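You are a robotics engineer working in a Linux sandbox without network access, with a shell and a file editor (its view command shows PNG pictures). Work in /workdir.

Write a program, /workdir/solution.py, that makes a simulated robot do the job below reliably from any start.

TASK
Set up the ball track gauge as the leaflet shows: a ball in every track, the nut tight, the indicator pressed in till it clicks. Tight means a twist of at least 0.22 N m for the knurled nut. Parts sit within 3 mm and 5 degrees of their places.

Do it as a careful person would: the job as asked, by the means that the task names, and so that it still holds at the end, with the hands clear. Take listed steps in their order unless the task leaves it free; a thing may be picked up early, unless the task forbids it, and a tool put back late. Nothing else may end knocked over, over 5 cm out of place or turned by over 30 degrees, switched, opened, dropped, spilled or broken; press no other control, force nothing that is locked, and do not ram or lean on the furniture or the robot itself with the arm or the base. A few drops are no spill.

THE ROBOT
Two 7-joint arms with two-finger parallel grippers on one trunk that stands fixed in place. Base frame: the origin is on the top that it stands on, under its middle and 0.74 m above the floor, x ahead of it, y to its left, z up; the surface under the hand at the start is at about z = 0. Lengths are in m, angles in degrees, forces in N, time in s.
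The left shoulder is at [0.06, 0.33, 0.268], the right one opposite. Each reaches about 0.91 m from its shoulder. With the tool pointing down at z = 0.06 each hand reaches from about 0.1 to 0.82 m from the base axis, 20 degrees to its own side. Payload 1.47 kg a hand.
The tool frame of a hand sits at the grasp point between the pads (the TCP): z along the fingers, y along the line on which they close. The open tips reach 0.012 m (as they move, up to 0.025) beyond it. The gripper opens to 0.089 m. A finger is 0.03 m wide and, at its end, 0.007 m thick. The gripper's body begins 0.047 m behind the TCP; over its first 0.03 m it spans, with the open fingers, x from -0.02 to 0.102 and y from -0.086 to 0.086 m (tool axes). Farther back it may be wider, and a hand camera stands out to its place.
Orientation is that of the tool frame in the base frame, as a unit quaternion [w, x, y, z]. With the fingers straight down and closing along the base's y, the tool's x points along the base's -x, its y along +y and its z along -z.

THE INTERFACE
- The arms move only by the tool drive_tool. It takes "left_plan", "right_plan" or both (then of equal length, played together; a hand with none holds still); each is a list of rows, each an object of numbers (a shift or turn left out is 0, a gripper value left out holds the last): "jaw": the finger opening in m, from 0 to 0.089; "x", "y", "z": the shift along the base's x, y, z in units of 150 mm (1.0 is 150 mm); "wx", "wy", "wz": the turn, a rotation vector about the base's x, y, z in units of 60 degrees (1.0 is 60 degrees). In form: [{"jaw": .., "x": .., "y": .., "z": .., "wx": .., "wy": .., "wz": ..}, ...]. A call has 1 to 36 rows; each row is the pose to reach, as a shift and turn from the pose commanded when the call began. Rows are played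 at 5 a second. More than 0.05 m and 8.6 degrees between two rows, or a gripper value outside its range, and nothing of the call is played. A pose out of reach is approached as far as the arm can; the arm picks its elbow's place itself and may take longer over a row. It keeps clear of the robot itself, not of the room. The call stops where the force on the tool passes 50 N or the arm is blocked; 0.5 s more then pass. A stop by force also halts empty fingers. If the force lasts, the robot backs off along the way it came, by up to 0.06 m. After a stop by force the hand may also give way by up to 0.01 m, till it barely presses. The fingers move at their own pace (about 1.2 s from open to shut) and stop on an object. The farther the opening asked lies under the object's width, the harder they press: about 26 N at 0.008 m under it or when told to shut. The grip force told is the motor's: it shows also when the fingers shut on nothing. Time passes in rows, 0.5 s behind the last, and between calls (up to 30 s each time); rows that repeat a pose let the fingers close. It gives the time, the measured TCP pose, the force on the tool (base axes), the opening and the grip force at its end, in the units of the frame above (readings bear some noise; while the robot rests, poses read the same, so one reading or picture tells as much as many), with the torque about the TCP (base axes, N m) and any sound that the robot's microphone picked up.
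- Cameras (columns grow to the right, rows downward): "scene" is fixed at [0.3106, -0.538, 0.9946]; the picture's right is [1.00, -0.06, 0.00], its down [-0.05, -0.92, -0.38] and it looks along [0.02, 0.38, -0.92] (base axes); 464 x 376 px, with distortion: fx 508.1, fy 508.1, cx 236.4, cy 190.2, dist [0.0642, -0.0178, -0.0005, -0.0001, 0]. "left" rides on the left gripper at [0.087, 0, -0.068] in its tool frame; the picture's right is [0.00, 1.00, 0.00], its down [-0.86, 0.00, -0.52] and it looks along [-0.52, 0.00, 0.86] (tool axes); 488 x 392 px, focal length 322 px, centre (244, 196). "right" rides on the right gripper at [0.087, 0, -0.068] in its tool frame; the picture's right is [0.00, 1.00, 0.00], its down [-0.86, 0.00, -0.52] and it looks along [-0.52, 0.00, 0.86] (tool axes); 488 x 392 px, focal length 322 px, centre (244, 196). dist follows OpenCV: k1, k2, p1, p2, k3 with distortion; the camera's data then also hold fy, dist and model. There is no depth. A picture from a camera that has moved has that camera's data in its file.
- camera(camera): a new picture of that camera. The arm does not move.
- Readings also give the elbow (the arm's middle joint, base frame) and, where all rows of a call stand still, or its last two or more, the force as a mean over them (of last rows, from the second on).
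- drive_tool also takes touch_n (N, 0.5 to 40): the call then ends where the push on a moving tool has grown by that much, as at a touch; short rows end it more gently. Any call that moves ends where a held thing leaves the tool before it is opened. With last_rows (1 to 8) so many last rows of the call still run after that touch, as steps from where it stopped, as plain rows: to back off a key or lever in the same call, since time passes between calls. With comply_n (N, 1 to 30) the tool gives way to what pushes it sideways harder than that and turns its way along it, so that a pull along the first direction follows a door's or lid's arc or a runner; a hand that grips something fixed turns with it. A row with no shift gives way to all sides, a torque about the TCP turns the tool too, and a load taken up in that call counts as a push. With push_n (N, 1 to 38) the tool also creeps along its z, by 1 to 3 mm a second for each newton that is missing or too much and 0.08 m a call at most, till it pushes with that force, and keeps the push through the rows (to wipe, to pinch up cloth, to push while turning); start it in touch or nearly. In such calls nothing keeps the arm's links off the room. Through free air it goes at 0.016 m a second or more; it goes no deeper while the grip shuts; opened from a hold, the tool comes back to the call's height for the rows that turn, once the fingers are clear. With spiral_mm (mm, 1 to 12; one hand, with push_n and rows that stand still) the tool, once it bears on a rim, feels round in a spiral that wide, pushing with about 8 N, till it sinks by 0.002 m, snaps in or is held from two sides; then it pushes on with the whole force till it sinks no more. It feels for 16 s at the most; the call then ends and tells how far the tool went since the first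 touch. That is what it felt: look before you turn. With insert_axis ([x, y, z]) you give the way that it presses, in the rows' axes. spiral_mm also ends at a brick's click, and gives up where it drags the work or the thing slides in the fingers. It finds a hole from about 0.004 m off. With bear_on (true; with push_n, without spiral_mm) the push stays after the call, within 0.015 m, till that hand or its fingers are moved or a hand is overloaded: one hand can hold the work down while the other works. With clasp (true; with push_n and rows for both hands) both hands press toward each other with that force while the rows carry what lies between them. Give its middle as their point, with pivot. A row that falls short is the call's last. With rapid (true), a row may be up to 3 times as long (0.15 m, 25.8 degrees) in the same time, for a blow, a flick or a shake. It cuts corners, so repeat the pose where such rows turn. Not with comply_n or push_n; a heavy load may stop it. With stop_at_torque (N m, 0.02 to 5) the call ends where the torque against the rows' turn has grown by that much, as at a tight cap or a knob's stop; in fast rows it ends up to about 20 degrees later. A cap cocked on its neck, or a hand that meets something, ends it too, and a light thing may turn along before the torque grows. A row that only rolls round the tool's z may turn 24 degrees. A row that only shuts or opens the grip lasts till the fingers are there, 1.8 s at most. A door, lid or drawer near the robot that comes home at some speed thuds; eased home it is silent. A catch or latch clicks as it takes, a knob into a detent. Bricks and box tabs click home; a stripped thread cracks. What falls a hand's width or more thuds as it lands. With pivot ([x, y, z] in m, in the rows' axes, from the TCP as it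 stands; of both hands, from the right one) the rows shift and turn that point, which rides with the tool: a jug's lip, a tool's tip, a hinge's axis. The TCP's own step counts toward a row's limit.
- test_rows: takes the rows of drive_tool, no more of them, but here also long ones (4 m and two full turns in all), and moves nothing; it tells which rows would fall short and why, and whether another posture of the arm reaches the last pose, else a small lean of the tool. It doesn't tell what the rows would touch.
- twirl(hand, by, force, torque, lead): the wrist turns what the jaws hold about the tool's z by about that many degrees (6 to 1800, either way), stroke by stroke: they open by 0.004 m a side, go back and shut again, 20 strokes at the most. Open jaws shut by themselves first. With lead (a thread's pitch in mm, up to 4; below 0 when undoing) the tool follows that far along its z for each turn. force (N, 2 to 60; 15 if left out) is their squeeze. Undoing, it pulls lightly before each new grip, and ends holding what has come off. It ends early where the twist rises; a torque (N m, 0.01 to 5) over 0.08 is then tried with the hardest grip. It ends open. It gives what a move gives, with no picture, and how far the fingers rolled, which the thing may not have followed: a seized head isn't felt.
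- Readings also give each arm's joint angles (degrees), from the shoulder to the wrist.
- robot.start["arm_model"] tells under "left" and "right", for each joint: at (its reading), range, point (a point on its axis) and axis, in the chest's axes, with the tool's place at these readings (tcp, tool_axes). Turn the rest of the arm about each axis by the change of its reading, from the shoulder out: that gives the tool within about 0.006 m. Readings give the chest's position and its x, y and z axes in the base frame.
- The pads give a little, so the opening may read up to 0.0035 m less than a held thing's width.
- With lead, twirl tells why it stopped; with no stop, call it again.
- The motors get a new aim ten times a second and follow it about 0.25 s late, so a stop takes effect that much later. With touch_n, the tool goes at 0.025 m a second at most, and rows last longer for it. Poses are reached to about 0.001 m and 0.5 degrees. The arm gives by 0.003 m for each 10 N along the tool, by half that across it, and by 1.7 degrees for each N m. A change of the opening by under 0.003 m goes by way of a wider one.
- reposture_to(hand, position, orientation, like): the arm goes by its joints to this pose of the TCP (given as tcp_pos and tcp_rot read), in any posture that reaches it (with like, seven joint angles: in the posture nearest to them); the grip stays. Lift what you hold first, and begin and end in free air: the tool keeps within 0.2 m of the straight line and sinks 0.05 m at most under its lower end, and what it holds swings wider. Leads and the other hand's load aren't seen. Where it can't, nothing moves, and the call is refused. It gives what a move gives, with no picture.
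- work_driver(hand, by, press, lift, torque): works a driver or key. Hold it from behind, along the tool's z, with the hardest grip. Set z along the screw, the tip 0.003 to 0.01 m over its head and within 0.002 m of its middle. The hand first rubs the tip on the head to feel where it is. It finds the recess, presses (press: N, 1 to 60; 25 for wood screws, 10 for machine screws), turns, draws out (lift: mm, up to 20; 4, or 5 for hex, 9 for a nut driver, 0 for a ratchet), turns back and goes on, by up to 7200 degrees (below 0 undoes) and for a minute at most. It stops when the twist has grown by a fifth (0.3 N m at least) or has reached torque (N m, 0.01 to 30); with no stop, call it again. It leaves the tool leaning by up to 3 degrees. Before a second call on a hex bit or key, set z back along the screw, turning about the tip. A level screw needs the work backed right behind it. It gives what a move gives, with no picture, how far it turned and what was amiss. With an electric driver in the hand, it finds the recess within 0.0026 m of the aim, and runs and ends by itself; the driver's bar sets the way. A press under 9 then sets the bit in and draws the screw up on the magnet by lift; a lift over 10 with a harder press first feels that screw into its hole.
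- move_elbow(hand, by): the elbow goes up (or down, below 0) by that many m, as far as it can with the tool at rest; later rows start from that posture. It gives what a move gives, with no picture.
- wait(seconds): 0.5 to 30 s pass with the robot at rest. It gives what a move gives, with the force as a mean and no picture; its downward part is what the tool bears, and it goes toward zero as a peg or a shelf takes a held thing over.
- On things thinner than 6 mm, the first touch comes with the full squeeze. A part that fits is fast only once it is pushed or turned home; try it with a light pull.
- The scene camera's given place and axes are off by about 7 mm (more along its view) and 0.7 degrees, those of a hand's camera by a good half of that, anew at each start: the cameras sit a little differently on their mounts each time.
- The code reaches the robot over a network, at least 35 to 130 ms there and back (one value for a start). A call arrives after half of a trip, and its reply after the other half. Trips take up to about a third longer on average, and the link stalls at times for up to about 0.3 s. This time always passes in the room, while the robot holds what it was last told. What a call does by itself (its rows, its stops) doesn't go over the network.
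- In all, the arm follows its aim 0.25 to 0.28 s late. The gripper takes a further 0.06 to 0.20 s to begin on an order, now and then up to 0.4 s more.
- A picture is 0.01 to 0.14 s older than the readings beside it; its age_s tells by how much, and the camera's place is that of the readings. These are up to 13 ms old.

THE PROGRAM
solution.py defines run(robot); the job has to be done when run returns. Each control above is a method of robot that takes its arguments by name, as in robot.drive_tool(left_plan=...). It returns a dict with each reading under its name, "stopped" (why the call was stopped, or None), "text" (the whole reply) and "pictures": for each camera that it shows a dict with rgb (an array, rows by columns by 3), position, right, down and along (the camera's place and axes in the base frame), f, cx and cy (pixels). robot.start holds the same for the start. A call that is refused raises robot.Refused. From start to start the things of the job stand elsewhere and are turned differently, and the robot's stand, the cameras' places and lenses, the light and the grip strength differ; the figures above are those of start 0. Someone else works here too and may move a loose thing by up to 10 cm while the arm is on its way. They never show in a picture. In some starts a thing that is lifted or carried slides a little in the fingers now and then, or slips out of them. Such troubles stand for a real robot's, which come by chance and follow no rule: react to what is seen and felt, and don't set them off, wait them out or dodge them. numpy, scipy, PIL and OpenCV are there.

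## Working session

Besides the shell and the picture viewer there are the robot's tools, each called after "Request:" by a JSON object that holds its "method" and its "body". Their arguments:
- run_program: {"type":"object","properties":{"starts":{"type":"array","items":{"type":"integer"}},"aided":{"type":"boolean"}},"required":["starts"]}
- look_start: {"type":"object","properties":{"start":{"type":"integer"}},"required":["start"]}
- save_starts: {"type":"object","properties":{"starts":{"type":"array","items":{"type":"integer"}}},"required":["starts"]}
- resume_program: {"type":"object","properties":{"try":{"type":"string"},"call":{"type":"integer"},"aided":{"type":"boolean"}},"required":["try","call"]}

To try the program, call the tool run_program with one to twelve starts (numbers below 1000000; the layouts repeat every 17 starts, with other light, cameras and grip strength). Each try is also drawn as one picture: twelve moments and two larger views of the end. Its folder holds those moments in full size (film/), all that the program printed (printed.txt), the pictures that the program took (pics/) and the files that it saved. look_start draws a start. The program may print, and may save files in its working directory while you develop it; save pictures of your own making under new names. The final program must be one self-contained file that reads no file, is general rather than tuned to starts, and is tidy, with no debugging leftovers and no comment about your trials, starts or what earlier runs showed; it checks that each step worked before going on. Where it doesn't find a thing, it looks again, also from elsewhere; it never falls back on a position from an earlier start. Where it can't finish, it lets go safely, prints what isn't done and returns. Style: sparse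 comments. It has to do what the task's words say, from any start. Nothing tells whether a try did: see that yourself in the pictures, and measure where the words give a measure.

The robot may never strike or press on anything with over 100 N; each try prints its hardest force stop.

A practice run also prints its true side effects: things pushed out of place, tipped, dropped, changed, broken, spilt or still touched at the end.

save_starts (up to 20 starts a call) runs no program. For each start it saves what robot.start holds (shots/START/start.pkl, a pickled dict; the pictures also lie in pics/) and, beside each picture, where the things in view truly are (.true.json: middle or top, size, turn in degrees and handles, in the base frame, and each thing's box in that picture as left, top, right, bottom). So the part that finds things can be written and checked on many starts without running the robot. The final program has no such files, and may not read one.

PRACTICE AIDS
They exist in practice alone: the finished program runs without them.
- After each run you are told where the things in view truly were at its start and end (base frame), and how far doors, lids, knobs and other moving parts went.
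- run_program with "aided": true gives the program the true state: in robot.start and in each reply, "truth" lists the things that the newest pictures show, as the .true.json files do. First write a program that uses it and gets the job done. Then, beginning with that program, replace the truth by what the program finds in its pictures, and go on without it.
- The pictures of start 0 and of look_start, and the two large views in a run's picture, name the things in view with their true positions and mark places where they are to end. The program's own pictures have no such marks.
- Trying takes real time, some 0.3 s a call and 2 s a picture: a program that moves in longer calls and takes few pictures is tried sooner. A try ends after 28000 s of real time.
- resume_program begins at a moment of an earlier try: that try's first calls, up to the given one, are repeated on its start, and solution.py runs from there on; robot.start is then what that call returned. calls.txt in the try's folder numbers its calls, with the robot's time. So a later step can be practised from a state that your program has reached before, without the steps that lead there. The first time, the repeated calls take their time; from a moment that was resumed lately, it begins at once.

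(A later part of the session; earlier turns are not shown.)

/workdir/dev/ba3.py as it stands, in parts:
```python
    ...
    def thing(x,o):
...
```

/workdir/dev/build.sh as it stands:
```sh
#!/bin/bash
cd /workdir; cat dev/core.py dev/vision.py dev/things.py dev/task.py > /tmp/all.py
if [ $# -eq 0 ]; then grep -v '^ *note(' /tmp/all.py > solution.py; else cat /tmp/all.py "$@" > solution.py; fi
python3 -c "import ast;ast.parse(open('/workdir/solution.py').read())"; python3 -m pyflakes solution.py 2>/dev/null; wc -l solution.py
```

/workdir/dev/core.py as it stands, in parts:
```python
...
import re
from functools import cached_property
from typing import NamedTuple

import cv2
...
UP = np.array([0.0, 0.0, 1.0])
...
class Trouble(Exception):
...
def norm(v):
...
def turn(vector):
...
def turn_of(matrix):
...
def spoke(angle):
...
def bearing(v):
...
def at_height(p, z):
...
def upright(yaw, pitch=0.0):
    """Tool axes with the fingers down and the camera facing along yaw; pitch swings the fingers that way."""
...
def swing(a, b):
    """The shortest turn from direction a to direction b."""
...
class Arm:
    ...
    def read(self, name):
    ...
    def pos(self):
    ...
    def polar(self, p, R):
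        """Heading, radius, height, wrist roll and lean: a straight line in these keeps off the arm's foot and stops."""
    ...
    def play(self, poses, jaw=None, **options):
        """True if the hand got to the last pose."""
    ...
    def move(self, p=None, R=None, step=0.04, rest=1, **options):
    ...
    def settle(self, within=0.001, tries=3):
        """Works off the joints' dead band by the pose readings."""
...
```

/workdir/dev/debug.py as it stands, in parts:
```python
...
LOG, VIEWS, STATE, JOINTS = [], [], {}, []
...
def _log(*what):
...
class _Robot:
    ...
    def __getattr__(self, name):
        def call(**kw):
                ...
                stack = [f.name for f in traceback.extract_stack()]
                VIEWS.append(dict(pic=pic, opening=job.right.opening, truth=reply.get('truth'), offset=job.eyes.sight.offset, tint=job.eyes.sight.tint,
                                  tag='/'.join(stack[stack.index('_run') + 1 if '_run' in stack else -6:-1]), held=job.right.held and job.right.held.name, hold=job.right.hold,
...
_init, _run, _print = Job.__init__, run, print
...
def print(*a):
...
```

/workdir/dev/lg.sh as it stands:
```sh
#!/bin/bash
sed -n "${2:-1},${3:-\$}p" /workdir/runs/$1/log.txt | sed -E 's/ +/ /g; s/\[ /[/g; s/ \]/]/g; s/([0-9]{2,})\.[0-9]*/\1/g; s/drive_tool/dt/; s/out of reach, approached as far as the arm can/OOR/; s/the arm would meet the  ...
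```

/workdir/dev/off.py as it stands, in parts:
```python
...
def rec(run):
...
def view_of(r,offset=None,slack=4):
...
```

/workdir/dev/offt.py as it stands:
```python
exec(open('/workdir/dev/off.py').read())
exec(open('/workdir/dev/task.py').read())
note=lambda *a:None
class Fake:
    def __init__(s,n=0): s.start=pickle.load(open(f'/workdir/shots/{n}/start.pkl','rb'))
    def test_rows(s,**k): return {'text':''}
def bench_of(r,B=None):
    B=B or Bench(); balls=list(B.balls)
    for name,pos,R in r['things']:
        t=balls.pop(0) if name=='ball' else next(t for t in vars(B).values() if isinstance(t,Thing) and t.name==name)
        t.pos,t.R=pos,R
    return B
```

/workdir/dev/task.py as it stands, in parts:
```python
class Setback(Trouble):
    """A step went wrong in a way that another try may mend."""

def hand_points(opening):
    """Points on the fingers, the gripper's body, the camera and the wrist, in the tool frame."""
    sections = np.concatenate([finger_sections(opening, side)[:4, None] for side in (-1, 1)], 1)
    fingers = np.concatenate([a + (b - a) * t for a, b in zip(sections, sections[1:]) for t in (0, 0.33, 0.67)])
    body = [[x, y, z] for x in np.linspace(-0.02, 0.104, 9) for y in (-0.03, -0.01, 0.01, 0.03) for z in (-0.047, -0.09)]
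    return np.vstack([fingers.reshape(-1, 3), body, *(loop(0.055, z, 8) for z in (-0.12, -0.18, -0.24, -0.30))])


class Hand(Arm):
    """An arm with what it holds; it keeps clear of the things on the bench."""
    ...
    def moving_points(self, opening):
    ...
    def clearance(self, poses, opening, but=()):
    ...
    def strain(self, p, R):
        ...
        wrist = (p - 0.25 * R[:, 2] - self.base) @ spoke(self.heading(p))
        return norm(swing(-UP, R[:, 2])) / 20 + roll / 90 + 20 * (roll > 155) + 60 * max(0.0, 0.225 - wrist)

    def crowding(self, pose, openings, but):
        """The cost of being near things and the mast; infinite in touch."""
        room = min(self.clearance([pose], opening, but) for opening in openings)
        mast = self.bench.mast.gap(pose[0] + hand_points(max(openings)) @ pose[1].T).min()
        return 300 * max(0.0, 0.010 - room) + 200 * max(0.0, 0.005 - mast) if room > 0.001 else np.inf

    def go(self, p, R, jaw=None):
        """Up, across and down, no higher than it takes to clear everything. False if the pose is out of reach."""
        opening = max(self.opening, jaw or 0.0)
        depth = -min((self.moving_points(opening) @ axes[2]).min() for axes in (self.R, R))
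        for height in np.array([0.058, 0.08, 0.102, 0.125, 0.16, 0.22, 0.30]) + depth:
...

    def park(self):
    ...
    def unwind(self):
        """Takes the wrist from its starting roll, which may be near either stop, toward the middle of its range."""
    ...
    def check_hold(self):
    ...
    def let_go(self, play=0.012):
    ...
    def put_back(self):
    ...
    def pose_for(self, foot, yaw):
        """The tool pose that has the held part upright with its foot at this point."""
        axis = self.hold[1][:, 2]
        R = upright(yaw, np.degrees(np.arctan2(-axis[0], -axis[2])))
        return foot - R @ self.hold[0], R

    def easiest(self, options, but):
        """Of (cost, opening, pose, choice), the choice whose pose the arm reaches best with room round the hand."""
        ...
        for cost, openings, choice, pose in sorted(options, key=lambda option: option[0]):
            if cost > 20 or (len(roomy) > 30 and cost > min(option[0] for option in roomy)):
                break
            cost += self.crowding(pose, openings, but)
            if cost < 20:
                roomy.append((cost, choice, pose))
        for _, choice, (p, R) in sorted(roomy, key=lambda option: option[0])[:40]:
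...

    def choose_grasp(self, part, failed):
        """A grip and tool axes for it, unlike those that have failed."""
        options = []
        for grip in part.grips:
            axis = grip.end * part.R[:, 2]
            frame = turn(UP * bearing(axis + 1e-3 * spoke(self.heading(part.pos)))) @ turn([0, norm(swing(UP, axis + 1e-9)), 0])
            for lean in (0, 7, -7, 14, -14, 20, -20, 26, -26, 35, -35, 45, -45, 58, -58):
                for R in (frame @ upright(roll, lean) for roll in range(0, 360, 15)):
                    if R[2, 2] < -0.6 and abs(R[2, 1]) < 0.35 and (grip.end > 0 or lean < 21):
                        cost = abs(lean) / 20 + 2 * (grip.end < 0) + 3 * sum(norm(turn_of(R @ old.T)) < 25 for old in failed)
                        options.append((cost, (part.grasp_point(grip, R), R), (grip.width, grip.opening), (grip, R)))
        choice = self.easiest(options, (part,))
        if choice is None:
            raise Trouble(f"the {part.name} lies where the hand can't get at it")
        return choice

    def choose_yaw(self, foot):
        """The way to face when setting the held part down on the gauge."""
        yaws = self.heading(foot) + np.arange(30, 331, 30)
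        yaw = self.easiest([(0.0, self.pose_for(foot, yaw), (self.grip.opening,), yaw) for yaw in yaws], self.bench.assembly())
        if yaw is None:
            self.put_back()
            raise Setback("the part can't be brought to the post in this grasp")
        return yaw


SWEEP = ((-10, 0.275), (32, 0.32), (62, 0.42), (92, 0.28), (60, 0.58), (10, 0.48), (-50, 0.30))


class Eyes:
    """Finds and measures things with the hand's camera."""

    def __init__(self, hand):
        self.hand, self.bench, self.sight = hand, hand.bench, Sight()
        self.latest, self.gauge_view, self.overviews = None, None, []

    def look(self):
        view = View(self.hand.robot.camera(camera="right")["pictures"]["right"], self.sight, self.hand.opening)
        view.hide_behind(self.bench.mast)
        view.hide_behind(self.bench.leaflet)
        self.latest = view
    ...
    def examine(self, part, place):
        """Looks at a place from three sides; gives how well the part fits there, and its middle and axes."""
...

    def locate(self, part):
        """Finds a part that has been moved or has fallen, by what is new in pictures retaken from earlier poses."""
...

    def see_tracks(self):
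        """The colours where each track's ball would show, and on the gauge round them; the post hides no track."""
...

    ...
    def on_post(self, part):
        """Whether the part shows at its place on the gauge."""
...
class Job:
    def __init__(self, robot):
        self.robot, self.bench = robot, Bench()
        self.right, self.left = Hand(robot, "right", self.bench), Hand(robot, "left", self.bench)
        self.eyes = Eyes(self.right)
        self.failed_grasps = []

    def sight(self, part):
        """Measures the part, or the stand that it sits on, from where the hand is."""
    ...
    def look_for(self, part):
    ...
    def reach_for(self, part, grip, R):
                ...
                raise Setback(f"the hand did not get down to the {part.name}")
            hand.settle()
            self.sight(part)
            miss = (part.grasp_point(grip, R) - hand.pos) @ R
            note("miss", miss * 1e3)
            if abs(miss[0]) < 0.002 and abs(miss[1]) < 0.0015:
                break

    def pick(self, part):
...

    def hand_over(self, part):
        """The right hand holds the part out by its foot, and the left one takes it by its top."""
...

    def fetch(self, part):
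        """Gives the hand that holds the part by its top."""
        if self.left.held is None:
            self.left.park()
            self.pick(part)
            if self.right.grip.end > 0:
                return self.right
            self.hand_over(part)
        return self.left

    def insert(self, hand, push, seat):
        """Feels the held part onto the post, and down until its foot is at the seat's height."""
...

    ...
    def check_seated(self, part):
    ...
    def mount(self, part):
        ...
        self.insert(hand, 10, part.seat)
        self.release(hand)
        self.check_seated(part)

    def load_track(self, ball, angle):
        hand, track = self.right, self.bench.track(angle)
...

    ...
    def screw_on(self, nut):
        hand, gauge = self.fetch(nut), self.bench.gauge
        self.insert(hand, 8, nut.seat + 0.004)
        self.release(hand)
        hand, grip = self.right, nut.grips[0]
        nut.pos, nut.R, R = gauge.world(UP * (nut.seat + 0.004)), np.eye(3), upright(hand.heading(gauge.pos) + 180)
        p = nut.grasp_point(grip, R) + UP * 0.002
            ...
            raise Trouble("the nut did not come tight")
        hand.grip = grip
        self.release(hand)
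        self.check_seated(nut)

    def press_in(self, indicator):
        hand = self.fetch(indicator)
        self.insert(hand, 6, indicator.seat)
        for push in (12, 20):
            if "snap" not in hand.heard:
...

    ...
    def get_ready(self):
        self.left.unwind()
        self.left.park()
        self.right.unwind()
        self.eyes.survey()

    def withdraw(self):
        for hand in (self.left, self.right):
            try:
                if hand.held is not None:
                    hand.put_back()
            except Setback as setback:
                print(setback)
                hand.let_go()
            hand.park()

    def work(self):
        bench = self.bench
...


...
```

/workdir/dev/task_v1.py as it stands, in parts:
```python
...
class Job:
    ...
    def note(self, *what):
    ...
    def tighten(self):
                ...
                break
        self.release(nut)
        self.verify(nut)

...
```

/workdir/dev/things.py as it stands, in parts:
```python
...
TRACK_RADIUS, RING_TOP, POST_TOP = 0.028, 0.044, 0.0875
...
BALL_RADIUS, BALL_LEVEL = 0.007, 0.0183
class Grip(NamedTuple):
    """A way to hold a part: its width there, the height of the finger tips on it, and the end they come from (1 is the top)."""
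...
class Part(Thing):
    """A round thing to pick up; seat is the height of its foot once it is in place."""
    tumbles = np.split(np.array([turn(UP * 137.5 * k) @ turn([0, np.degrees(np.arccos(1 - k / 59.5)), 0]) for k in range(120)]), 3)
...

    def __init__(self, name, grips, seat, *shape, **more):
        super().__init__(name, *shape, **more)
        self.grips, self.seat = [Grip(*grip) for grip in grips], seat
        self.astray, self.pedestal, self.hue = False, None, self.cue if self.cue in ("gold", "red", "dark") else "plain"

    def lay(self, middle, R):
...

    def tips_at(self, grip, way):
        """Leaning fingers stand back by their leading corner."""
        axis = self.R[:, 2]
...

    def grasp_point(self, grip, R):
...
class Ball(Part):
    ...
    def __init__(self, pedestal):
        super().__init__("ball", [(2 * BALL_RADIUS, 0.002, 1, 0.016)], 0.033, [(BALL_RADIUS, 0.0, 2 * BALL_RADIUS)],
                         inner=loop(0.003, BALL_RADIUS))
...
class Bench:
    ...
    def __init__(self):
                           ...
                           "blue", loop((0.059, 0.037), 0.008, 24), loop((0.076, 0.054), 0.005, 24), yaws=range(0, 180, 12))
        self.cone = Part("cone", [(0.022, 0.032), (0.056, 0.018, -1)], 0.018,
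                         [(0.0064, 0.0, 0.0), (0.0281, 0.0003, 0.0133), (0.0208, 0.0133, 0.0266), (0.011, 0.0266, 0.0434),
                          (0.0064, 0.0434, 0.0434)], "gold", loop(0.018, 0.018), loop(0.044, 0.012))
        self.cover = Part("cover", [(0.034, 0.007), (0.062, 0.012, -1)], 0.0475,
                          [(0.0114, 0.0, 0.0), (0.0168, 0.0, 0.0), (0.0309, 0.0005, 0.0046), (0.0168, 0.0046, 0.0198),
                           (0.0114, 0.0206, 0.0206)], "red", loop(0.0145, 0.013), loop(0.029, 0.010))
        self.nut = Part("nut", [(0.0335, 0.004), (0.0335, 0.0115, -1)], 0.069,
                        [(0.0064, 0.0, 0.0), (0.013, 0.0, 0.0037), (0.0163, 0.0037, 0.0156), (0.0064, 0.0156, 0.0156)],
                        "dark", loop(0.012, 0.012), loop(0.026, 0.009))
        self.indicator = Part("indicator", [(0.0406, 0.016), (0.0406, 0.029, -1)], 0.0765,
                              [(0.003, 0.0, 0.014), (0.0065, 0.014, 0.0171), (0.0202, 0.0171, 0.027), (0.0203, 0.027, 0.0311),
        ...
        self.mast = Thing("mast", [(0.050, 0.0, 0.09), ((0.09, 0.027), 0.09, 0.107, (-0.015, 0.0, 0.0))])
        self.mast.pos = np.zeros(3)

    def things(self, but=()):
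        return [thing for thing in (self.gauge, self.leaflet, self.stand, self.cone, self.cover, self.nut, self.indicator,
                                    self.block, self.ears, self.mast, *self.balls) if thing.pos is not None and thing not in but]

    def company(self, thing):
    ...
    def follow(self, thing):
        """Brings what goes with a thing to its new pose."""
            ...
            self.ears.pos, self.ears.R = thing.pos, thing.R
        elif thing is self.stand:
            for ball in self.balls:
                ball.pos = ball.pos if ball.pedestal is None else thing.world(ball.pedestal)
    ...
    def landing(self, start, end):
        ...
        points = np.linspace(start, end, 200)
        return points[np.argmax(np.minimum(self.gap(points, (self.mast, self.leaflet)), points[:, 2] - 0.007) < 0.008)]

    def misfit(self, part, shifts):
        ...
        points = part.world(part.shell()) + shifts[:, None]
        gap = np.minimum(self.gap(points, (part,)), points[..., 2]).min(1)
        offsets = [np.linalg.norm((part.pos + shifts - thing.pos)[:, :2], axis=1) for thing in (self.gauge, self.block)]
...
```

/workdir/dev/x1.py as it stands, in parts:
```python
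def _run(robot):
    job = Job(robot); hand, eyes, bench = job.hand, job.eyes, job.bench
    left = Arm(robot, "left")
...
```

View /workdir/view/a.png

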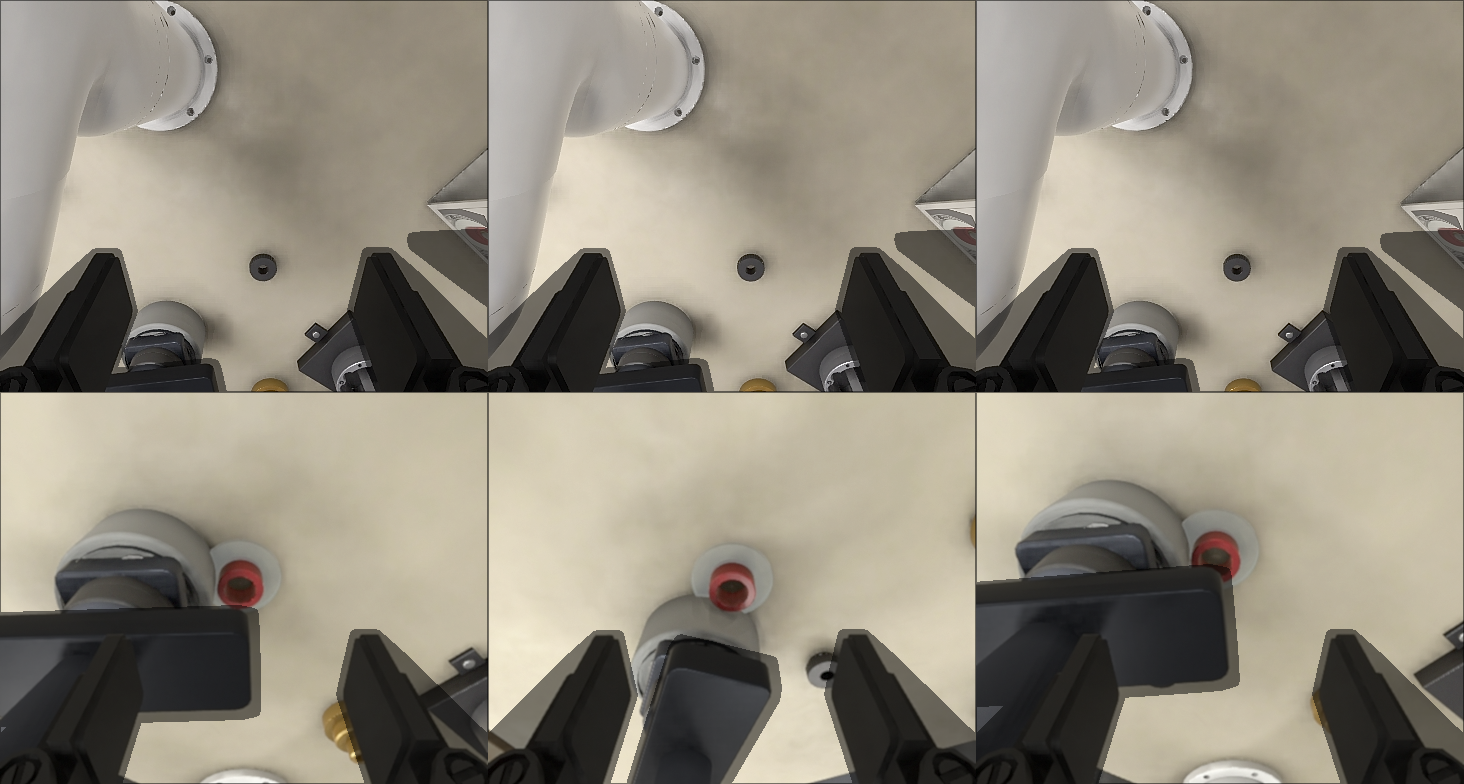

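```bash
cd /workdir; python3 - <<'E'
s=open('dev/things.py').read()
def rep(a,b,cnt=1):
    global s
    assert s.count(a)>=1,a
    s=s.replace(a,b) if cnt==0 else s.replace(a,b,cnt)
rep('''    """A round thing to pick up; seat is the height of its foot once it is in place."""''',
    '''    """A round thing to pick up: its first grip mounts it, with its foot at seat; it may be let go at the tilts in rests."""''')
rep("def __init__(self, name, grips, seat, *shape, **more):","def __init__(self, name, grips, rests, seat, *shape, **more):")
rep("self.grips, self.seat = [Grip(*grip) for grip in grips], seat","self.grips, self.rests, self.seat = [Grip(*grip) for grip in grips], rests, seat")
rep("[(2 * BALL_RADIUS, 0.002, 1, 0.016)], 0.033,","[(2 * BALL_RADIUS, 0.002, 1, 0.016)], (), 0.033,")
rep('[(0.022, 0.032), (0.056, 0.018, -1)], 0.018,','[(0.022, 0.032), (0.056, -0.003), (0.056, 0.018, -1)], (0, 20, 40, 119), 0.018,')
rep('[(0.034, 0.007), (0.062, 0.012, -1)], 0.0475,','[(0.034, 0.007), (0.062, 0.013, -1)], (0, 20, 45, 67, 180), 0.0475,')
rep('[(0.0335, 0.004), (0.0335, 0.0115, -1)], 0.069,','[(0.0335, 0.004), (0.0335, 0.018, -1)], (0, 20, 40, 90, 100, 180), 0.069,')
rep('[(0.0406, 0.016), (0.0406, 0.029, -1)], 0.0765,','[(0.0406, 0.016), (0.0406, 0.034, -1)], (43, 60, 90, 100, 180), 0.0765,')
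rep('''        self.mast.pos = np.zeros(3)
''','''        self.mast.pos = np.zeros(3)
        self.wall = Thing("room behind the leaflet", [((1.0, 0.1), 0.0, 1.0, (0.0, 0.23, 0.0))])
        self.other_arm = Thing("left arm", [(0.065, 0.0, 0.35)])
''')
rep('''        return [thing for thing in (self.gauge, self.leaflet, self.stand, self.cone, self.cover, self.nut, self.indicator,
                                    self.block, self.ears, self.mast, *self.balls) if thing.pos is not None and thing not in but]
''','''        every = (self.gauge, self.leaflet, self.stand, self.cone, self.cover, self.nut, self.indicator,
                 self.block, self.ears, self.mast, self.wall, self.other_arm, *self.balls)
        return [thing for thing in every if thing.pos is not None and thing not in but]
''')
rep('''        elif thing is self.stand:
''','''        elif thing is self.leaflet:
            self.wall.pos, self.wall.R = at_height(thing.pos, 0.0), turn(UP * bearing(thing.R[:, 0]))
        elif thing is self.stand:
''')
rep("self.gap(points, (self.mast, self.leaflet))","self.gap(points, (self.mast, self.leaflet, self.wall, self.other_arm))")
rep("gap = np.minimum(self.gap(points, (part,)), points[..., 2]).min(1)","gap = np.minimum(self.gap(points, (part, self.mast, self.wall, self.other_arm)), points[..., 2]).min(1)")
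open('dev/things.py','w').write(s)

s=open('dev/task.py').read()
rep('''def hand_points(opening):
    """Points on the fingers, the gripper's body, the camera and the wrist, in the tool frame."""
''','''BODY = np.vstack([[[x, y, z] for x in np.linspace(-0.02, 0.104, 9) for y in (-0.03, -0.01, 0.01, 0.03) for z in (-0.047, -0.09)],
                  loop((0.04, 0.055), -0.12, 8), *(loop(0.055, z, 8) for z in (-0.18, -0.24, -0.30))])
MOUNTING_SLANT = 36


def slant_of(axis):
    """The tool's pitch at which this axis of its frame points up."""
    return np.degrees(np.arctan2(-axis[0], -axis[2]))


def hand_points(opening):
    """Points on the fingers, the gripper's body, the camera and the wrist, in the tool frame."""
''')
rep('''    body = [[x, y, z] for x in np.linspace(-0.02, 0.104, 9) for y in (-0.03, -0.01, 0.01, 0.03) for z in (-0.047, -0.09)]
    return np.vstack([fingers.reshape(-1, 3), body, *(loop(0.055, z, 8) for z in (-0.12, -0.18, -0.24, -0.30))])
''','''    return np.vstack([fingers.reshape(-1, 3), BODY])
''')
rep("20 * (roll > 155)","30 * (roll > 156)")
a=s.index("    def crowding(self"); b=s.index("    def go(self")
s=s[:a]+'''    def crowding(self, pose, openings, but):
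        """The cost of being near things, the table and the mast; infinite in touch."""
        p, R = pose
        joint = p - 0.247 * R[:, 2] - 0.076 * turn(swing(-UP, R[:, 2])) @ spoke(self.heading(p))
        room = min(*(self.clearance([pose], opening, but) for opening in openings), p[2] + (BODY @ R[2]).min(),
                   min(joint[2], self.bench.gap(joint[None], (self.held, self.bench.mast, *but))[0]) - 0.06)
        mast = self.bench.mast.gap(p + hand_points(max(openings)) @ R.T).min()
        return 300 * max(0.0, 0.010 - room) + 200 * max(0.0, 0.005 - mast) if room > 0.001 else np.inf

'''+s[b:]
rep('''        axis = self.hold[1][:, 2]
        R = upright(yaw, np.degrees(np.arctan2(-axis[0], -axis[2])))
''','''        R = upright(yaw, slant_of(self.hold[1][:, 2]))
''')
rep("if cost > 20 or (len(roomy)","if cost > 30 or (len(roomy)")
rep("            if cost < 20:\n","            if cost < 30:\n")
a=s.index("    def choose_grasp(self"); b=s.index("    def choose_yaw(self")
s=s[:a]+'''    def choose_grasp(self, part, failed):
        """A grip and tool axes unlike those that have failed: one to mount the part in, or else one to right it with."""
        options = []
        for grip in part.grips:
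            axis = grip.end * part.R[:, 2]
            frame = turn(UP * bearing(axis + 1e-3 * spoke(self.heading(part.pos)))) @ turn([0, norm(swing(UP, axis + 1e-9)), 0])
            for lean in np.outer((0, 7, 14, 20, 26, 35, 45, 55, 65, 78, 90), (1, -1)).ravel()[1:]:
                for R in (frame @ upright(roll, lean) for roll in range(0, 360, 15)):
                    if R[2, 2] < -0.6 and abs(R[2, 1]) < 0.35:
                        slant = slant_of(part.R[:, 2] @ R)
                        cost = abs(slant) / 20 if part.mounts(grip, slant) else 6 + max(0, -56 - slant, slant - 30) / 8
                        cost += 3 * sum(norm(turn_of(R @ old.T)) < 25 for old in failed)
                        options.append((cost, (part.grasp_point(grip, R), R), (grip.width, grip.opening), (grip, R)))
        choice = self.easiest(options, (part,))
        if choice is None:
            raise Trouble(f"the {part.name} lies where the hand can't get at it")
        return choice

    def choose_bed(self):
        """The tool pose that lays the held part on a free spot, as near upright as the wrist can swing it."""
        axis, points = self.hold[1][:, 2], self.moving_points(self.grip.width)
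        for tilt in self.held.rests:
            pitch, options = (slant_of(axis) - np.copysign(tilt, slant_of(axis))), []
            for heading, radius, roll in product(range(-20, 81, 10), (0.26, 0.33, 0.40, 0.46, 0.52), (180, 60, 300, 25, 335)):
                R, spot = upright(heading + roll, pitch), self.base + radius * spoke(heading)
                pose, top = (at_height(spot, -(points @ R[2]).min()), R), R @ axis
                room = self.bench.gap(np.array([spot, spot + 0.12 * at_height(top, 0.0)]) + UP * 0.01, (self.held,)).min()
                if -80 < pitch < 37 and room > 0.045:
                    options.append((60 * max(0.0, 0.1 - room) - 2 * top @ spoke(heading), pose, (self.grip.opening,), pose))
            choice = self.easiest(options, ())
            if choice is not None:
                return choice
        self.put_back()
        raise Setback("there is no room to turn the part upright")

    def lay_down(self):
        """The wrist swings from and back to straight down over the spot, which keeps the elbow up."""
        part, (p, R) = self.held, self.choose_bed()
        note("bed", self.polar(p, R), slant_of(self.hold[1][:, 2]))
        plumb = at_height(p, 0.14), turn(swing(R[:, 2], -UP)) @ R
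        self.go(*plumb)
        try:
            self.go(p + UP * 0.012, R)
            touched = not self.move(p - UP * 0.008, step=0.004, touch_n=2)
            self.check_hold()
            note("laid", part, part.R[:, 2], touched, self.read("joint angles"))
            if touched:
                self.let_go()
                part.astray = True
        finally:
            self.move(at_height(self.p, 0.09), step=0.01, rest=0)
            self.move(*plumb)
        if not touched:
            self.put_back()

'''+s[b:]
a=s.index("    def hand_over(self"); b=s.index("    def insert(self")
s=s[:a]+'''    def fetch(self, part):
        """Picks the part up by its top; one that has toppled is first righted in stages on the table."""
        for _ in range(5):
            self.pick(part)
            if part.mounts(self.hand.grip, slant_of(self.hand.hold[1][:, 2])):
                return
            self.hand.lay_down()
        raise Setback(f"the {part.name} could not be turned upright")

'''+s[b:]
rep("MOUNTING_SLANT = 36\n","")
rep('''        self.right, self.left = Hand(robot, "right", self.bench), Hand(robot, "left", self.bench)
        self.eyes = Eyes(self.right)
''','''        self.hand, self.idle_hand = Hand(robot, "right", self.bench), Hand(robot, "left", self.bench)
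        self.eyes, self.bench.other_arm.pos = Eyes(self.hand), self.idle_hand.base
''')
s=s.replace("self.right","self.hand")
rep('''            hand.settle()
            self.sight(part)
            miss =''','''            hand.settle()
            if R[2, 0] < -0.4:  # the camera is too low to judge distances
                break
            self.sight(part)
            miss =''')
a=s.index("    def insert(self"); b=s.index("    def load_track(self")
s=s[:a]+'''    def insert(self, push, seat):
        """Feels the held part onto the post, and down until its foot is at the seat's height."""
        hand, part, gauge = self.hand, self.hand.held, self.bench.gauge
        yaw = hand.choose_yaw(gauge.world(UP * seat))
        for spiral in (3, 5, 7):
            hand.go(*hand.pose_for(gauge.world(UP * (POST_TOP + 0.016)), yaw))
            hand.move(*hand.pose_for(gauge.world(UP * (POST_TOP + 0.006)), yaw), touch_n=4)
            hand.settle()
            hand.check_hold()
            hand.heard = ""
            for _ in range(2):
                hand.play([(hand.p, hand.R)] * 2, push_n=push, spiral_mm=spiral, insert_axis=[0, 0, -1])
                hand.check_hold()
                note("inserted", part, (part.pos - gauge.world(UP * seat)) * 1e3, hand.heard)
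                if part.pos[2] < seat + 0.006 or "snap" in hand.heard:
                    return
                if part.pos[2] > POST_TOP - 0.006:
                    break
            self.lift_off()
        hand.put_back()
        raise Setback(f"the {part.name} did not go down the post")

    def lift_off(self):
        self.hand.move(self.hand.p + UP * (POST_TOP + 0.016 - self.hand.held.pos[2]), step=0.005, touch_n=10)
        self.hand.check_hold()

    def release(self, part):
        """Lets go of a part on the post, and looks whether it is there."""
        self.hand.let_go()
        self.hand.move(self.hand.p + UP * 0.04, step=0.01, rest=0)
        if not self.eyes.on_post(part):
            raise Setback(f"the {part.name} doesn't show on the post")
        self.eyes.gauge_view = self.eyes.latest

    def mount(self, part):
        self.fetch(part)
        self.insert(10, part.seat)
        self.release(part)

'''+s[b:]
rep('''        hand, gauge = self.fetch(nut), self.bench.gauge
        self.insert(hand, 8, nut.seat + 0.004)
        self.release(hand)
        hand, grip = self.hand, nut.grips[0]
''','''        hand, gauge, grip = self.hand, self.bench.gauge, nut.grips[0]
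        self.fetch(nut)
        self.insert(8, nut.seat + 0.004)
        if nut.pos[2] < nut.seat - 0.002:
            self.lift_off()
            hand.put_back()
            raise Setback("the nut did not meet the thread")
        hand.let_go()
        hand.move(hand.p + UP * 0.04, step=0.01, rest=0)
''')
rep('''        hand.grip = grip
        self.release(hand)
        self.check_seated(nut)
''','''        self.release(nut)
''')
rep('''        hand = self.fetch(indicator)
        self.insert(hand, 6, indicator.seat)
''','''        hand = self.hand
        self.fetch(indicator)
        self.insert(6, indicator.seat)
''')
rep('''        self.release(hand)
        self.check_seated(indicator)
''','''        self.release(indicator)
''')
rep('''        self.left.unwind()
        self.left.park()
''','''        self.idle_hand.unwind()
        self.idle_hand.park()
''')
a=s.index("    def withdraw(self"); b=s.index("    def work(self")
s=s[:a]+'''    def withdraw(self):
        try:
            if self.hand.held is not None:
                self.hand.put_back()
        except Setback as setback:
            print(setback)
            self.hand.let_go()
        self.hand.park()

'''+s[b:]
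open('dev/task.py','w').write(s)
s=open('dev/things.py').read()
rep('''    def tips_at(self, grip, way):
        """Leaning''','''    def mounts(self, grip, slant):
        """Whether the part can go on the gauge in this grasp."""
        return grip == self.grips[0] and abs(slant) < 38

    def tips_at(self, grip, way):
        """Leaning''')
open('dev/things.py','w').write(s)
s=open('dev/core.py').read()
rep("from functools import cached_property\n","from functools import cached_property\nfrom itertools import product\n")
open('dev/core.py','w').write(s)
s=open('dev/debug.py').read()
s=s.replace("job.right","job.hand")
open('dev/debug.py','w').write(s)
E
grep -n "self.left\|check_seated\|\.right" dev/task.py; dev/build.sh
```

```text
1185 solution.py
```

```bash
cd /workdir; cat > dev/x4.py <<'E'


# parts are toppled on purpose before the job: TOPPLE maps a name to the tilt wanted
TOPPLE = globals().get('TOPPLE', {'cone': 119, 'cover': 180, 'nut': 180, 'indicator': 180})
_ready, _slant, _mounts = Job.get_ready, slant_of, Part.mounts


def _topple_ready(self):
    global slant_of
    _ready(self)
    slant_of, Part.mounts = (lambda axis: _slant(-axis)), (lambda *a: False)
    for name, tilt in TOPPLE.items():
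        part = getattr(self.bench, name)
        rests, part.rests = part.rests, [t for t in ((0, 20, 40, 61, 70, 90, 100) if name != 'cover' else (0, 20, 45, 67, 90, 100)) if t >= 180 - tilt]
        for _ in range(3):
            try:
                self.pick(part)
                self.hand.lay_down()
                self.look_for(part)
            except Trouble as s:
                _log('X', s)
            _log('X toppled', part, float(norm(swing(UP, part.R[:, 2]))))
            if norm(swing(UP, part.R[:, 2])) > tilt - 15:
                break
        _print('X', name, 'at tilt %.0f' % norm(swing(UP, part.R[:, 2])), 'call', STATE['calls'])
        part.rests = rests
    slant_of, Part.mounts = _slant, _mounts
    _log('X ==== job')


Job.get_ready = _topple_ready
if not globals().get('BALLS'):
    Job.fill_tracks = lambda self: None
E
python3 - <<'E'
s=open('/workdir/dev/task.py').read()
a=s.index('    def locate(self, part):'); b=s.index('    def see_tracks(self):')
new='''    def likely_places(self, part, last):
        """Where the part was last known, then where most is new in pictures retaken from earlier poses."""
        tried, clues = [self.bench.landing(last, at_height(last, 0.0))], []
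        yield tried[0]
        for old in [self.gauge_view, *self.overviews]:
            self.hand.go(old.tool_p, old.tool_R, jaw=0.085)
            clues += [(weight, self.bench.landing(old.eye, spot)) for weight, spot in self.look().changes(old, part.hue)]
        note("clues", *[f"{weight:.2f} {place * 1e3}" for weight, place in sorted(clues, key=first)[::-1][:6]])
        for weight, place in heapq.nlargest(6, clues, key=first):
            if weight > 0.05 and all(norm((place - other)[:2]) > 0.015 for other in tried):
                tried.append(place)
                yield place

    def locate(self, part):
        """Finds a part that has been moved, laid down or has fallen."""
        best, part.pos = (0.48, part.middle, part.R), None
        for place in self.likely_places(part, best[1]):
            found = self.examine(part, place)
            best, part.pos = max(best, found, key=first), None
            note("examined", place * 1e3, float(found[0]), found[1] * 1e3, found[2][:, 2])
            if best[0] > 0.62:
                break
        part.lay(*best[1:])
        note("located", part)
        if best[0] <= 0.48:
            raise Setback(f"the {part.name} is nowhere to be seen")
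        part.astray = False

'''
open('/workdir/dev/task.py','w').write(s[:a]+new+s[b:])
E
echo "TOPPLE={'nut':180,'indicator':180}" > /tmp/cfg.py; dev/build.sh dev/debug.py /tmp/cfg.py dev/x4.py
python3 - <<'E'
exec(open('/workdir/dev/offt.py').read())
# wall sanity: every known thing lies in front of it
import glob
for f in sorted(glob.glob('/workdir/runs/02[245]*/views.pkl')):
    R=rec(f.split('/')[-2]); B=bench_of(R[9]); B.follow(B.leaflet)
    print(f.split('/')[-2],[round(float(B.wall.gap(t.pos[None]+UP*.01)[0]),2) for t in B.things((B.wall,))][:8], round(min(float(B.wall.gap(view_of(r).tool_p+BODY@view_of(r).tool_R.T).min()) for r in R[::2]),2))
E
```

```text
1322 solution.py
022_start34 [0.38, 0.13, 0.45, 0.38, 0.28, 0.49, 0.3, 0.3] 0.17
022_start35 [0.39, 0.13, 0.54, 0.41, 0.33, 0.56, 0.39, 0.39] 0.22
022_start36 [0.35, 0.13, 0.18, 0.35, 0.6, 0.14, 0.13, 0.18] 0.04
022_start37 [0.41, 0.13, 0.55, 0.41, 0.37, 0.62, 0.4, 0.4] 0.26
022_start39 [0.4, 0.13, 0.48, 0.4, 0.29, 0.52, 0.36, 0.36] 0.2
022_start44 [0.4, 0.13, 0.52, 0.4, 0.32, 0.51, 0.29, 0.29] 0.21
024_start34 [0.38, 0.13, 0.45, 0.38, 0.29, 0.5, 0.3, 0.3] 0.18
024_start36 [0.39, 0.13, 0.41, 0.39, 0.42, 0.58, 0.28, 0.28] 0.17
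024_start44 [0.4, 0.13, 0.51, 0.4, 0.32, 0.51, 0.29, 0.29] 0.18
025_start38 [0.4, 0.13, 0.49, 0.35, 0.48, 0.37, 0.37, 0.4] 0.28
025_start40 [0.38, 0.13, 0.42, 0.25, 0.41, 0.29, 0.29, 0.38] 0.16
```

Request:
{"method": "run_program", "body": {"starts": [34,39], "aided": true}}

```text
start 34: the program ran to its end; ended at 742 s after 251 calls; force stops 0; side effects: none; picture: runs/026_start34/film.png
truly, at the start (base frame, m): gauge cone middle [0.213, -0.023, 0.023], turned -111.0 degrees; steel ball middle [0.373, -0.365, 0.025], turned -115.0 degrees; steel ball middle [0.411, -0.383, 0.025], turned -115.0 degrees; steel ball middle [0.449, -0.401, 0.025], turned -115.0 degrees; steel ball middle [0.39, -0.327, 0.025], turned -115.0 degrees; steel ball middle [0.428, -0.345, 0.025], turned -115.0 degrees; steel ball middle [0.466, -0.362, 0.025], turned -115.0 degrees; ball cover middle [0.221, 0.121, 0.011], turned -133.0 degrees; round indicator middle [0.452, -0.18, 0.031], turned -50.0 degrees; ball stand middle [0.419, -0.364, 0.01], turned -25.0 degrees; leaflet middle [0.534, 0.002, 0.133], turned -50.0 degrees; indicator stand middle [0.452, -0.18, 0.013], turned -50.0 degrees
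truly, at the end (base frame, m): gauge cone middle [0.324, -0.154, 0.041], turned -144.0 degrees; steel ball middle [0.373, -0.365, 0.025], turned -115.0 degrees; steel ball middle [0.411, -0.383, 0.025], turned -115.0 degrees; steel ball middle [0.449, -0.401, 0.025], turned -115.0 degrees; steel ball middle [0.39, -0.327, 0.025], turned -115.0 degrees; steel ball middle [0.428, -0.345, 0.025], turned -115.0 degrees; steel ball middle [0.466, -0.362, 0.025], turned -115.0 degrees; ball cover middle [0.324, -0.154, 0.058], turned -174.0 degrees; knurled nut middle [0.323, -0.153, 0.077], turned -7.0 degrees; round indicator middle [0.323, -0.153, 0.093], turned -119.0 degrees; ball stand middle [0.419, -0.364, 0.01], turned -25.0 degrees
X nut at tilt 177 call 65
X indicator at tilt 174 call 89
The gauge is set up.
cpu 159 clock 741.4 calls 251 views 49

start 39: the program ran to its end; ended at 897 s after 302 calls; force stops 0; side effects: none; picture: runs/026_start39/film.png
truly, at the start (base frame, m): gauge cone middle [0.165, -0.081, 0.023], turned -148.0 degrees; steel ball middle [0.166, -0.406, 0.025], turned -147.0 degrees; steel ball middle [0.189, -0.442, 0.025], turned -147.0 degrees; steel ball middle [0.212, -0.477, 0.025], turned -147.0 degrees; steel ball middle [0.201, -0.383, 0.025], turned -147.0 degrees; steel ball middle [0.224, -0.419, 0.025], turned -147.0 degrees; steel ball middle [0.247, -0.454, 0.025], turned -147.0 degrees; ball cover middle [0.361, 0.096, 0.011], turned -167.0 degrees; knurled nut middle [0.123, 0.091, 0.008], turned -149.0 degrees; round indicator middle [0.315, -0.291, 0.031], turned -100.0 degrees; leaflet middle [0.544, -0.08, 0.133], turned -86.0 degrees; indicator stand middle [0.315, -0.291, 0.013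], turned -100.0 degrees; ball stand middle [0.206, -0.43, 0.01], turned -57.0 degrees
truly, at the end (base frame, m): gauge cone middle [0.27, -0.187, 0.041], turned 178.0 degrees; steel ball middle [0.166, -0.406, 0.025], turned -147.0 degrees; steel ball middle [0.189, -0.442, 0.025], turned -147.0 degrees; steel ball middle [0.212, -0.477, 0.025], turned -147.0 degrees; steel ball middle [0.201, -0.383, 0.025], turned -147.0 degrees; steel ball middle [0.224, -0.419, 0.025], turned -147.0 degrees; steel ball middle [0.247, -0.454, 0.025], turned -147.0 degrees; ball cover middle [0.269, -0.186, 0.058], turned 175.0 degrees; knurled nut middle [0.27, -0.187, 0.077], turned -55.0 degrees; round indicator middle [0.27, -0.187, 0.093], turned 90.0 degrees; ball stand middle [0.206, -0.43, 0.01], turned -57.0 degrees; indicator stand middle [0.315, -0.29, 0.013], turned -100.0 degrees
X nut at tilt 34 call 77
X indicator at tilt 176 call 169
The gauge is set up.
cpu 227 clock 896.5 calls 302 views 72
```

```bash
cd /workdir; grep -n "X ====" runs/026_start34/log.txt; dev/lg.sh 026_start34 | grep -v "confirm\|spot\|miss" | cut -c1-190
```

```text
49: 228.4 c89 v19 X ==== job
 9.4 c5 v-1 move_elbow by=0.2 OOR: row 1 right [436 -464 282] F [0.2, -0.9, -0.6] w 0.0887
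 56 c19 v6 gauge gauge [324 -153 0.] 0.89 [5.58 -2.22 -0.04 -0.21 0.37 -0.08]
 56 c20 v6 grasp nut 1 [86 0.29 0. 60 30 -17] [34 -34 0.9 157 0.7 44 -0.4]
 81 c28 v7 test_rows would fall short: row 18, 19, 20, 21, 22, 23 (row 18: the arm is stretched; short by 0.003 m and 1.0 degrees;
 81 c29 v7 test_rows would fall short: row 19, 20, 21, 22, 23, 24 (row 19: the arm is stretched; short by 0.004 m and 1.0 degrees;
 81 c30 v7 test_rows would fall short: row 18, 19, 20, 21, 22 (row 18: the arm is stretched; short by 0.039 m and 7.0 degrees; no 
 81 c31 v7 test_rows would fall short: row 19, 20, 21, 22, 23, 24 (row 19: the arm is stretched; short by 0.005 m and 1.0 degrees;
 81 c32 v7 bed [-20 0.52 0.02 60 -65 37] -145
 100 c36 v7 dt touch_n=2 STOP 2 (): the force on the tool changed by as much as was asked; the commanded pose now lies on the row's line, as far along as the tool got right [549 -507 31] F [
 100 c36 v7 laid nut [523 -528 34] err[452 -483 23] [0.72 0.61 -0.34] True [12 82 -32 45 -18 111 131]
 114 c45 v10 examined [529 -523 14] 0.79 [515 -521 16] [0.44 0.9 -0.01]
 114 c45 v10 located nut [511 -528 16] err[0.4 0.1 0.2]
 114 c45 v10 X toppled nut [511 -528 16] err[0.4 0.1 0.2] 90
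 114 c46 v10 grasp nut -1 [-23 0.49 0.02 87 34 -1.44] [-15 14 -3.1 111 1.1 53 -67]
 142 c53 v11 bed [-20 0.52 0.03 180 -0. -55] -55
 154 c56 v11 dt touch_n=2 STOP 5 (): the force on the tool changed by as much as was asked; the commanded pose now lies on the row's line, as far along as the tool got right [549 -509 26] F 
 154 c56 v11 laid nut [561 -513 17] err[46 8.2 -6.3] [0.01 -0. -1.] True [-32 42 13 144 3.2 -61 -10]
 169 c65 v14 examined [561 -513 9.66] 0.74 [562 -514 7.62] [0.04 0.05 -1.]
 169 c65 v14 located nut [562 -514 15] err[0.4 -0.5 -0.4]
 169 c65 v14 X toppled nut [562 -514 15] err[0.4 -0.5 -0.4] 176
 169 c66 v14 grasp indicator 1 [20 0.42 0.01 135 31 31] [-9.4 19 -7.7 105 2.9 54 -68]
 191 c73 v15 test_rows would fall short: row 21, 22, 23, 24, 25, 26, 27, 28, 29, 30, 31, 32, 33, 34, 35 (row 21: the arm is stretche
 191 c74 v15 test_rows would fall short: row 20, 21, 22, 23, 24, 25, 26, 27, 28, 29, 30, 31, 32, 33 (row 20: the arm is stretched; s
 191 c75 v15 bed [0. 0.52 0.02 300 64 37] -135
 207 c78 v15 dt touch_n=2 STOP 3 (): the force on the tool changed by as much as was asked; the commanded pose now lies on the row's line, as far along as the tool got right [579 -328 30] F 
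 207 c78 v15 laid indicator [558 -291 43] err[113 -124 4.2] [0.44 -0.76 -0.48] True [-26 78 15 46 32 113 -138]
 228 c89 v19 examined [565 -304 14] 0.65 [579 -327 16] [0.1 -0.04 -0.99]
 228 c89 v19 located indicator [578 -327 33] err[0.8 -0.7 -0.4]
 228 c89 v19 X toppled indicator [578 -327 33] err[0.8 -0.7 -0.4] 174
 228 c89 v19 X ==== job
 228 c90 v19 grasp cone 1 [63 0.34 0. 180 0. 0.] [-10 14 18 112 -5.7 53 -62]
 265 c101 v21 dt push_n=10,spiral_mm=3 went: [-0.0017, -0.0004, -0.0547] | STOP 2 (): it sank and bears again, or is held from two sides; right [322 -153 74] F [-0.3, -0.2, -2.7] w 0.0208
 265 c101 v21 inserted cone [322 -153 18] err[109 -130 16] [-1.52 0.12 0.2] 
 270 c105 v22 on post cone [323 -153 18] err[0.6 -0.8 -0.8] 0.72 [-0.43 -0.19 0.46]
 270 c106 v22 grasp cover 1 [70 0.48 0. 180 -0. 0.] [10 -30 24 156 16 47 -12]
 304 c117 v24 dt push_n=10,spiral_mm=3 went: [0.0002, -0.0006, -0.0016] | STOP 2 (): it sank and bears again, or is held from two sides; right [324 -153 77] F [-0.5, -0.2, 0.5] w 0.0337
 304 c117 v24 inserted cover [324 -153 45] err[103 -274 45] [0.61 0.26 -1.7] 
 308 c121 v25 on post cover [325 -153 48] err[1.4 0.2 0.5] 0.73 [1.34 -0.14 0.67]
 308 c122 v25 grasp nut -1 [-20 0.53 0.02 178 4.61 33] [9.8 -31 23 155 16 49 -12]
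 322 c129 v26 bed [70 0.46 0.03 180 0. -55] -145
 341 c133 v26 dt touch_n=2 STOP 5 (): the force on the tool changed by as much as was asked; the commanded pose now lies on the row's line, as far along as the tool got right [217 101 26] F 
 341 c133 v26 laid nut [223 118 17] err[-335 639 9.9] [0.35 0.94 0.] True [39 47 30 154 6.3 -72 -24]
 356 c142 v29 examined [226 125 14] 0.81 [227 124 16] [0.47 0.88 -0.]
 356 c142 v29 located nut [223 118 16] err[1. -0.1 0.4]
 369 c143 v29 move_elbow by=0.2 OOR: row 1 right [196 150 152] F [1.3, -0.2, -0.6] w 0.0845
 369 c144 v29 grasp nut 1 [69 0.48 0.02 172 4.89 34] [31 14 45 116 -13 53 -56]
 382 c151 v30 bed [-20 0.52 0.03 180 -0. -54] -54
 387 c152 v30 dt OOR: row 11 (row 11: the arm is stretched; short by 0.016 m and 0.0 degrees) right [237 145 299] F [1.1, 0.1, 0.2] w 0.0343
 397 c155 v30 dt touch_n=2 STOP 5 (): the force on the tool changed by as much as was asked; the commanded pose now lies on the row's line, as far along as the tool got right [548 -508 32] F
 397 c155 v30 laid nut [561 -513 1.8] err[335 -638 -6.4] [-0. 0. 1.] True [-35 41 17 145 4.4 -60 -13]
 412 c164 v33 examined [561 -513 9.61] 0.92 [561 -513 7.29] [-0. 0. 1.]
 412 c164 v33 located nut [561 -513 -0.5] err[0.9 -0.8 -0.7]
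 412 c165 v33 grasp nut 1 [-20 0.53 -0. 180 -0.09 0.02] [-9.2 19 -7.9 105 3. 55 -67]
 445 c177 v35 dt push_n=8,spiral_mm=3 went: [-0.001, -0.0001, -0.0127] | STOP 2 (): it sank and bears again, or is held from two sides; right [324 -152 100] F [0.3, 0.7, 0.5] w 0.0342
 445 c177 v35 inserted nut [323 -153 71] err[-237 359 71] [-0.56 0.47 -1.3] 
 505 c182 v35 twirl by=900,force=15,torque=0.3,lead=1.0 fingers rolled: 900 | strokes: 6 right [323 -153 101] F [0.4, 0.9, 0.3] w 0.0511
 577 c183 v35 twirl by=900,force=15,torque=0.3,lead=1.0 fingers rolled: 831 | strokes: 7 | stopped: the twist at the wrist rose to the torque asked for right [322 -152 98] F [0.3, 0.9, -0.5]
 583 c187 v36 on post nut [324 -153 69] err[1.2 -0.4 0.6] 0.87 [0.16 0.26 0.81]
 583 c188 v36 grasp indicator -1 [0.31 0.52 0.03 171 2.75 29] [21 -31 11 154 7.9 51 -6.4]
 596 c195 v37 bed [70 0.46 0.03 180 0. -55] -145
 613 c199 v37 dt touch_n=2 STOP 4 (): the force on the tool changed by as much as was asked; the commanded pose now lies on the row's line, as far along as the tool got right [217 102 32] F 
 613 c199 v37 laid indicator [216 99 23] err[-357 441 6.9] [0.35 0.94 -0.] True [49 41 21 155 4.5 -70 -15]
 632 c210 v41 examined [221 114 15] 0.79 [221 111 19] [0.31 0.95 0.05]
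 632 c210 v41 located indicator [216 95 18] err[1. -0.7 -0.4]
 651 c211 v41 move_elbow by=0.2 OOR: row 1 right [193 138 153] F [-1.0, 0.5, -0.1] w 0.0849
 651 c212 v41 grasp indicator 1 [69 0.45 0.02 182 -1.16 32] [29 11 46 119 -10 52 -57]
 663 c219 v42 bed [-20 0.52 0.04 180 -0. -12] -55
 679 c223 v42 dt touch_n=2 STOP 5 (): the force on the tool changed by as much as was asked; the commanded pose now lies on the row's line, as far along as the tool got right [548 -508 39] F
 679 c223 v42 laid indicator [529 -501 0.8] err[319 -617 -7.1] [0.64 -0.23 0.73] True [-11 21 -7.8 128 9. 17 -6.9]
 698 c234 v46 examined [540 -505 12] 0.84 [541 -505 12] [0.64 -0.24 0.73]
 698 c234 v46 located indicator [530 -501 0.7] err[1.5 -0.4 -0.2]
 698 c235 v46 grasp indicator 1 [-20 0.5 0. 179 0.13 29] [-20 15 5.1 111 -1.8 53 -64]
 732 c245 v47 dt push_n=6,spiral_mm=3 went: [-0.0004, 0.0002, -0.0093] | heard: snap | STOP 2 (): it sank and bears again, or is held from two sides; right [321 -154 118] F [0.0, -0.3, 0.9] 
 732 c245 v47 inserted indicator [323 -152 76] err[-216 352 79] [-0.18 0.98 -0.35] heard: snap
 736 c249 v48 on post indicator [324 -153 76] err[1.4 -0.8 -0.1] 0.78 [0.29 -0.11 -0.07]
 736 c249 v48 PRINT The gauge is set up.
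```

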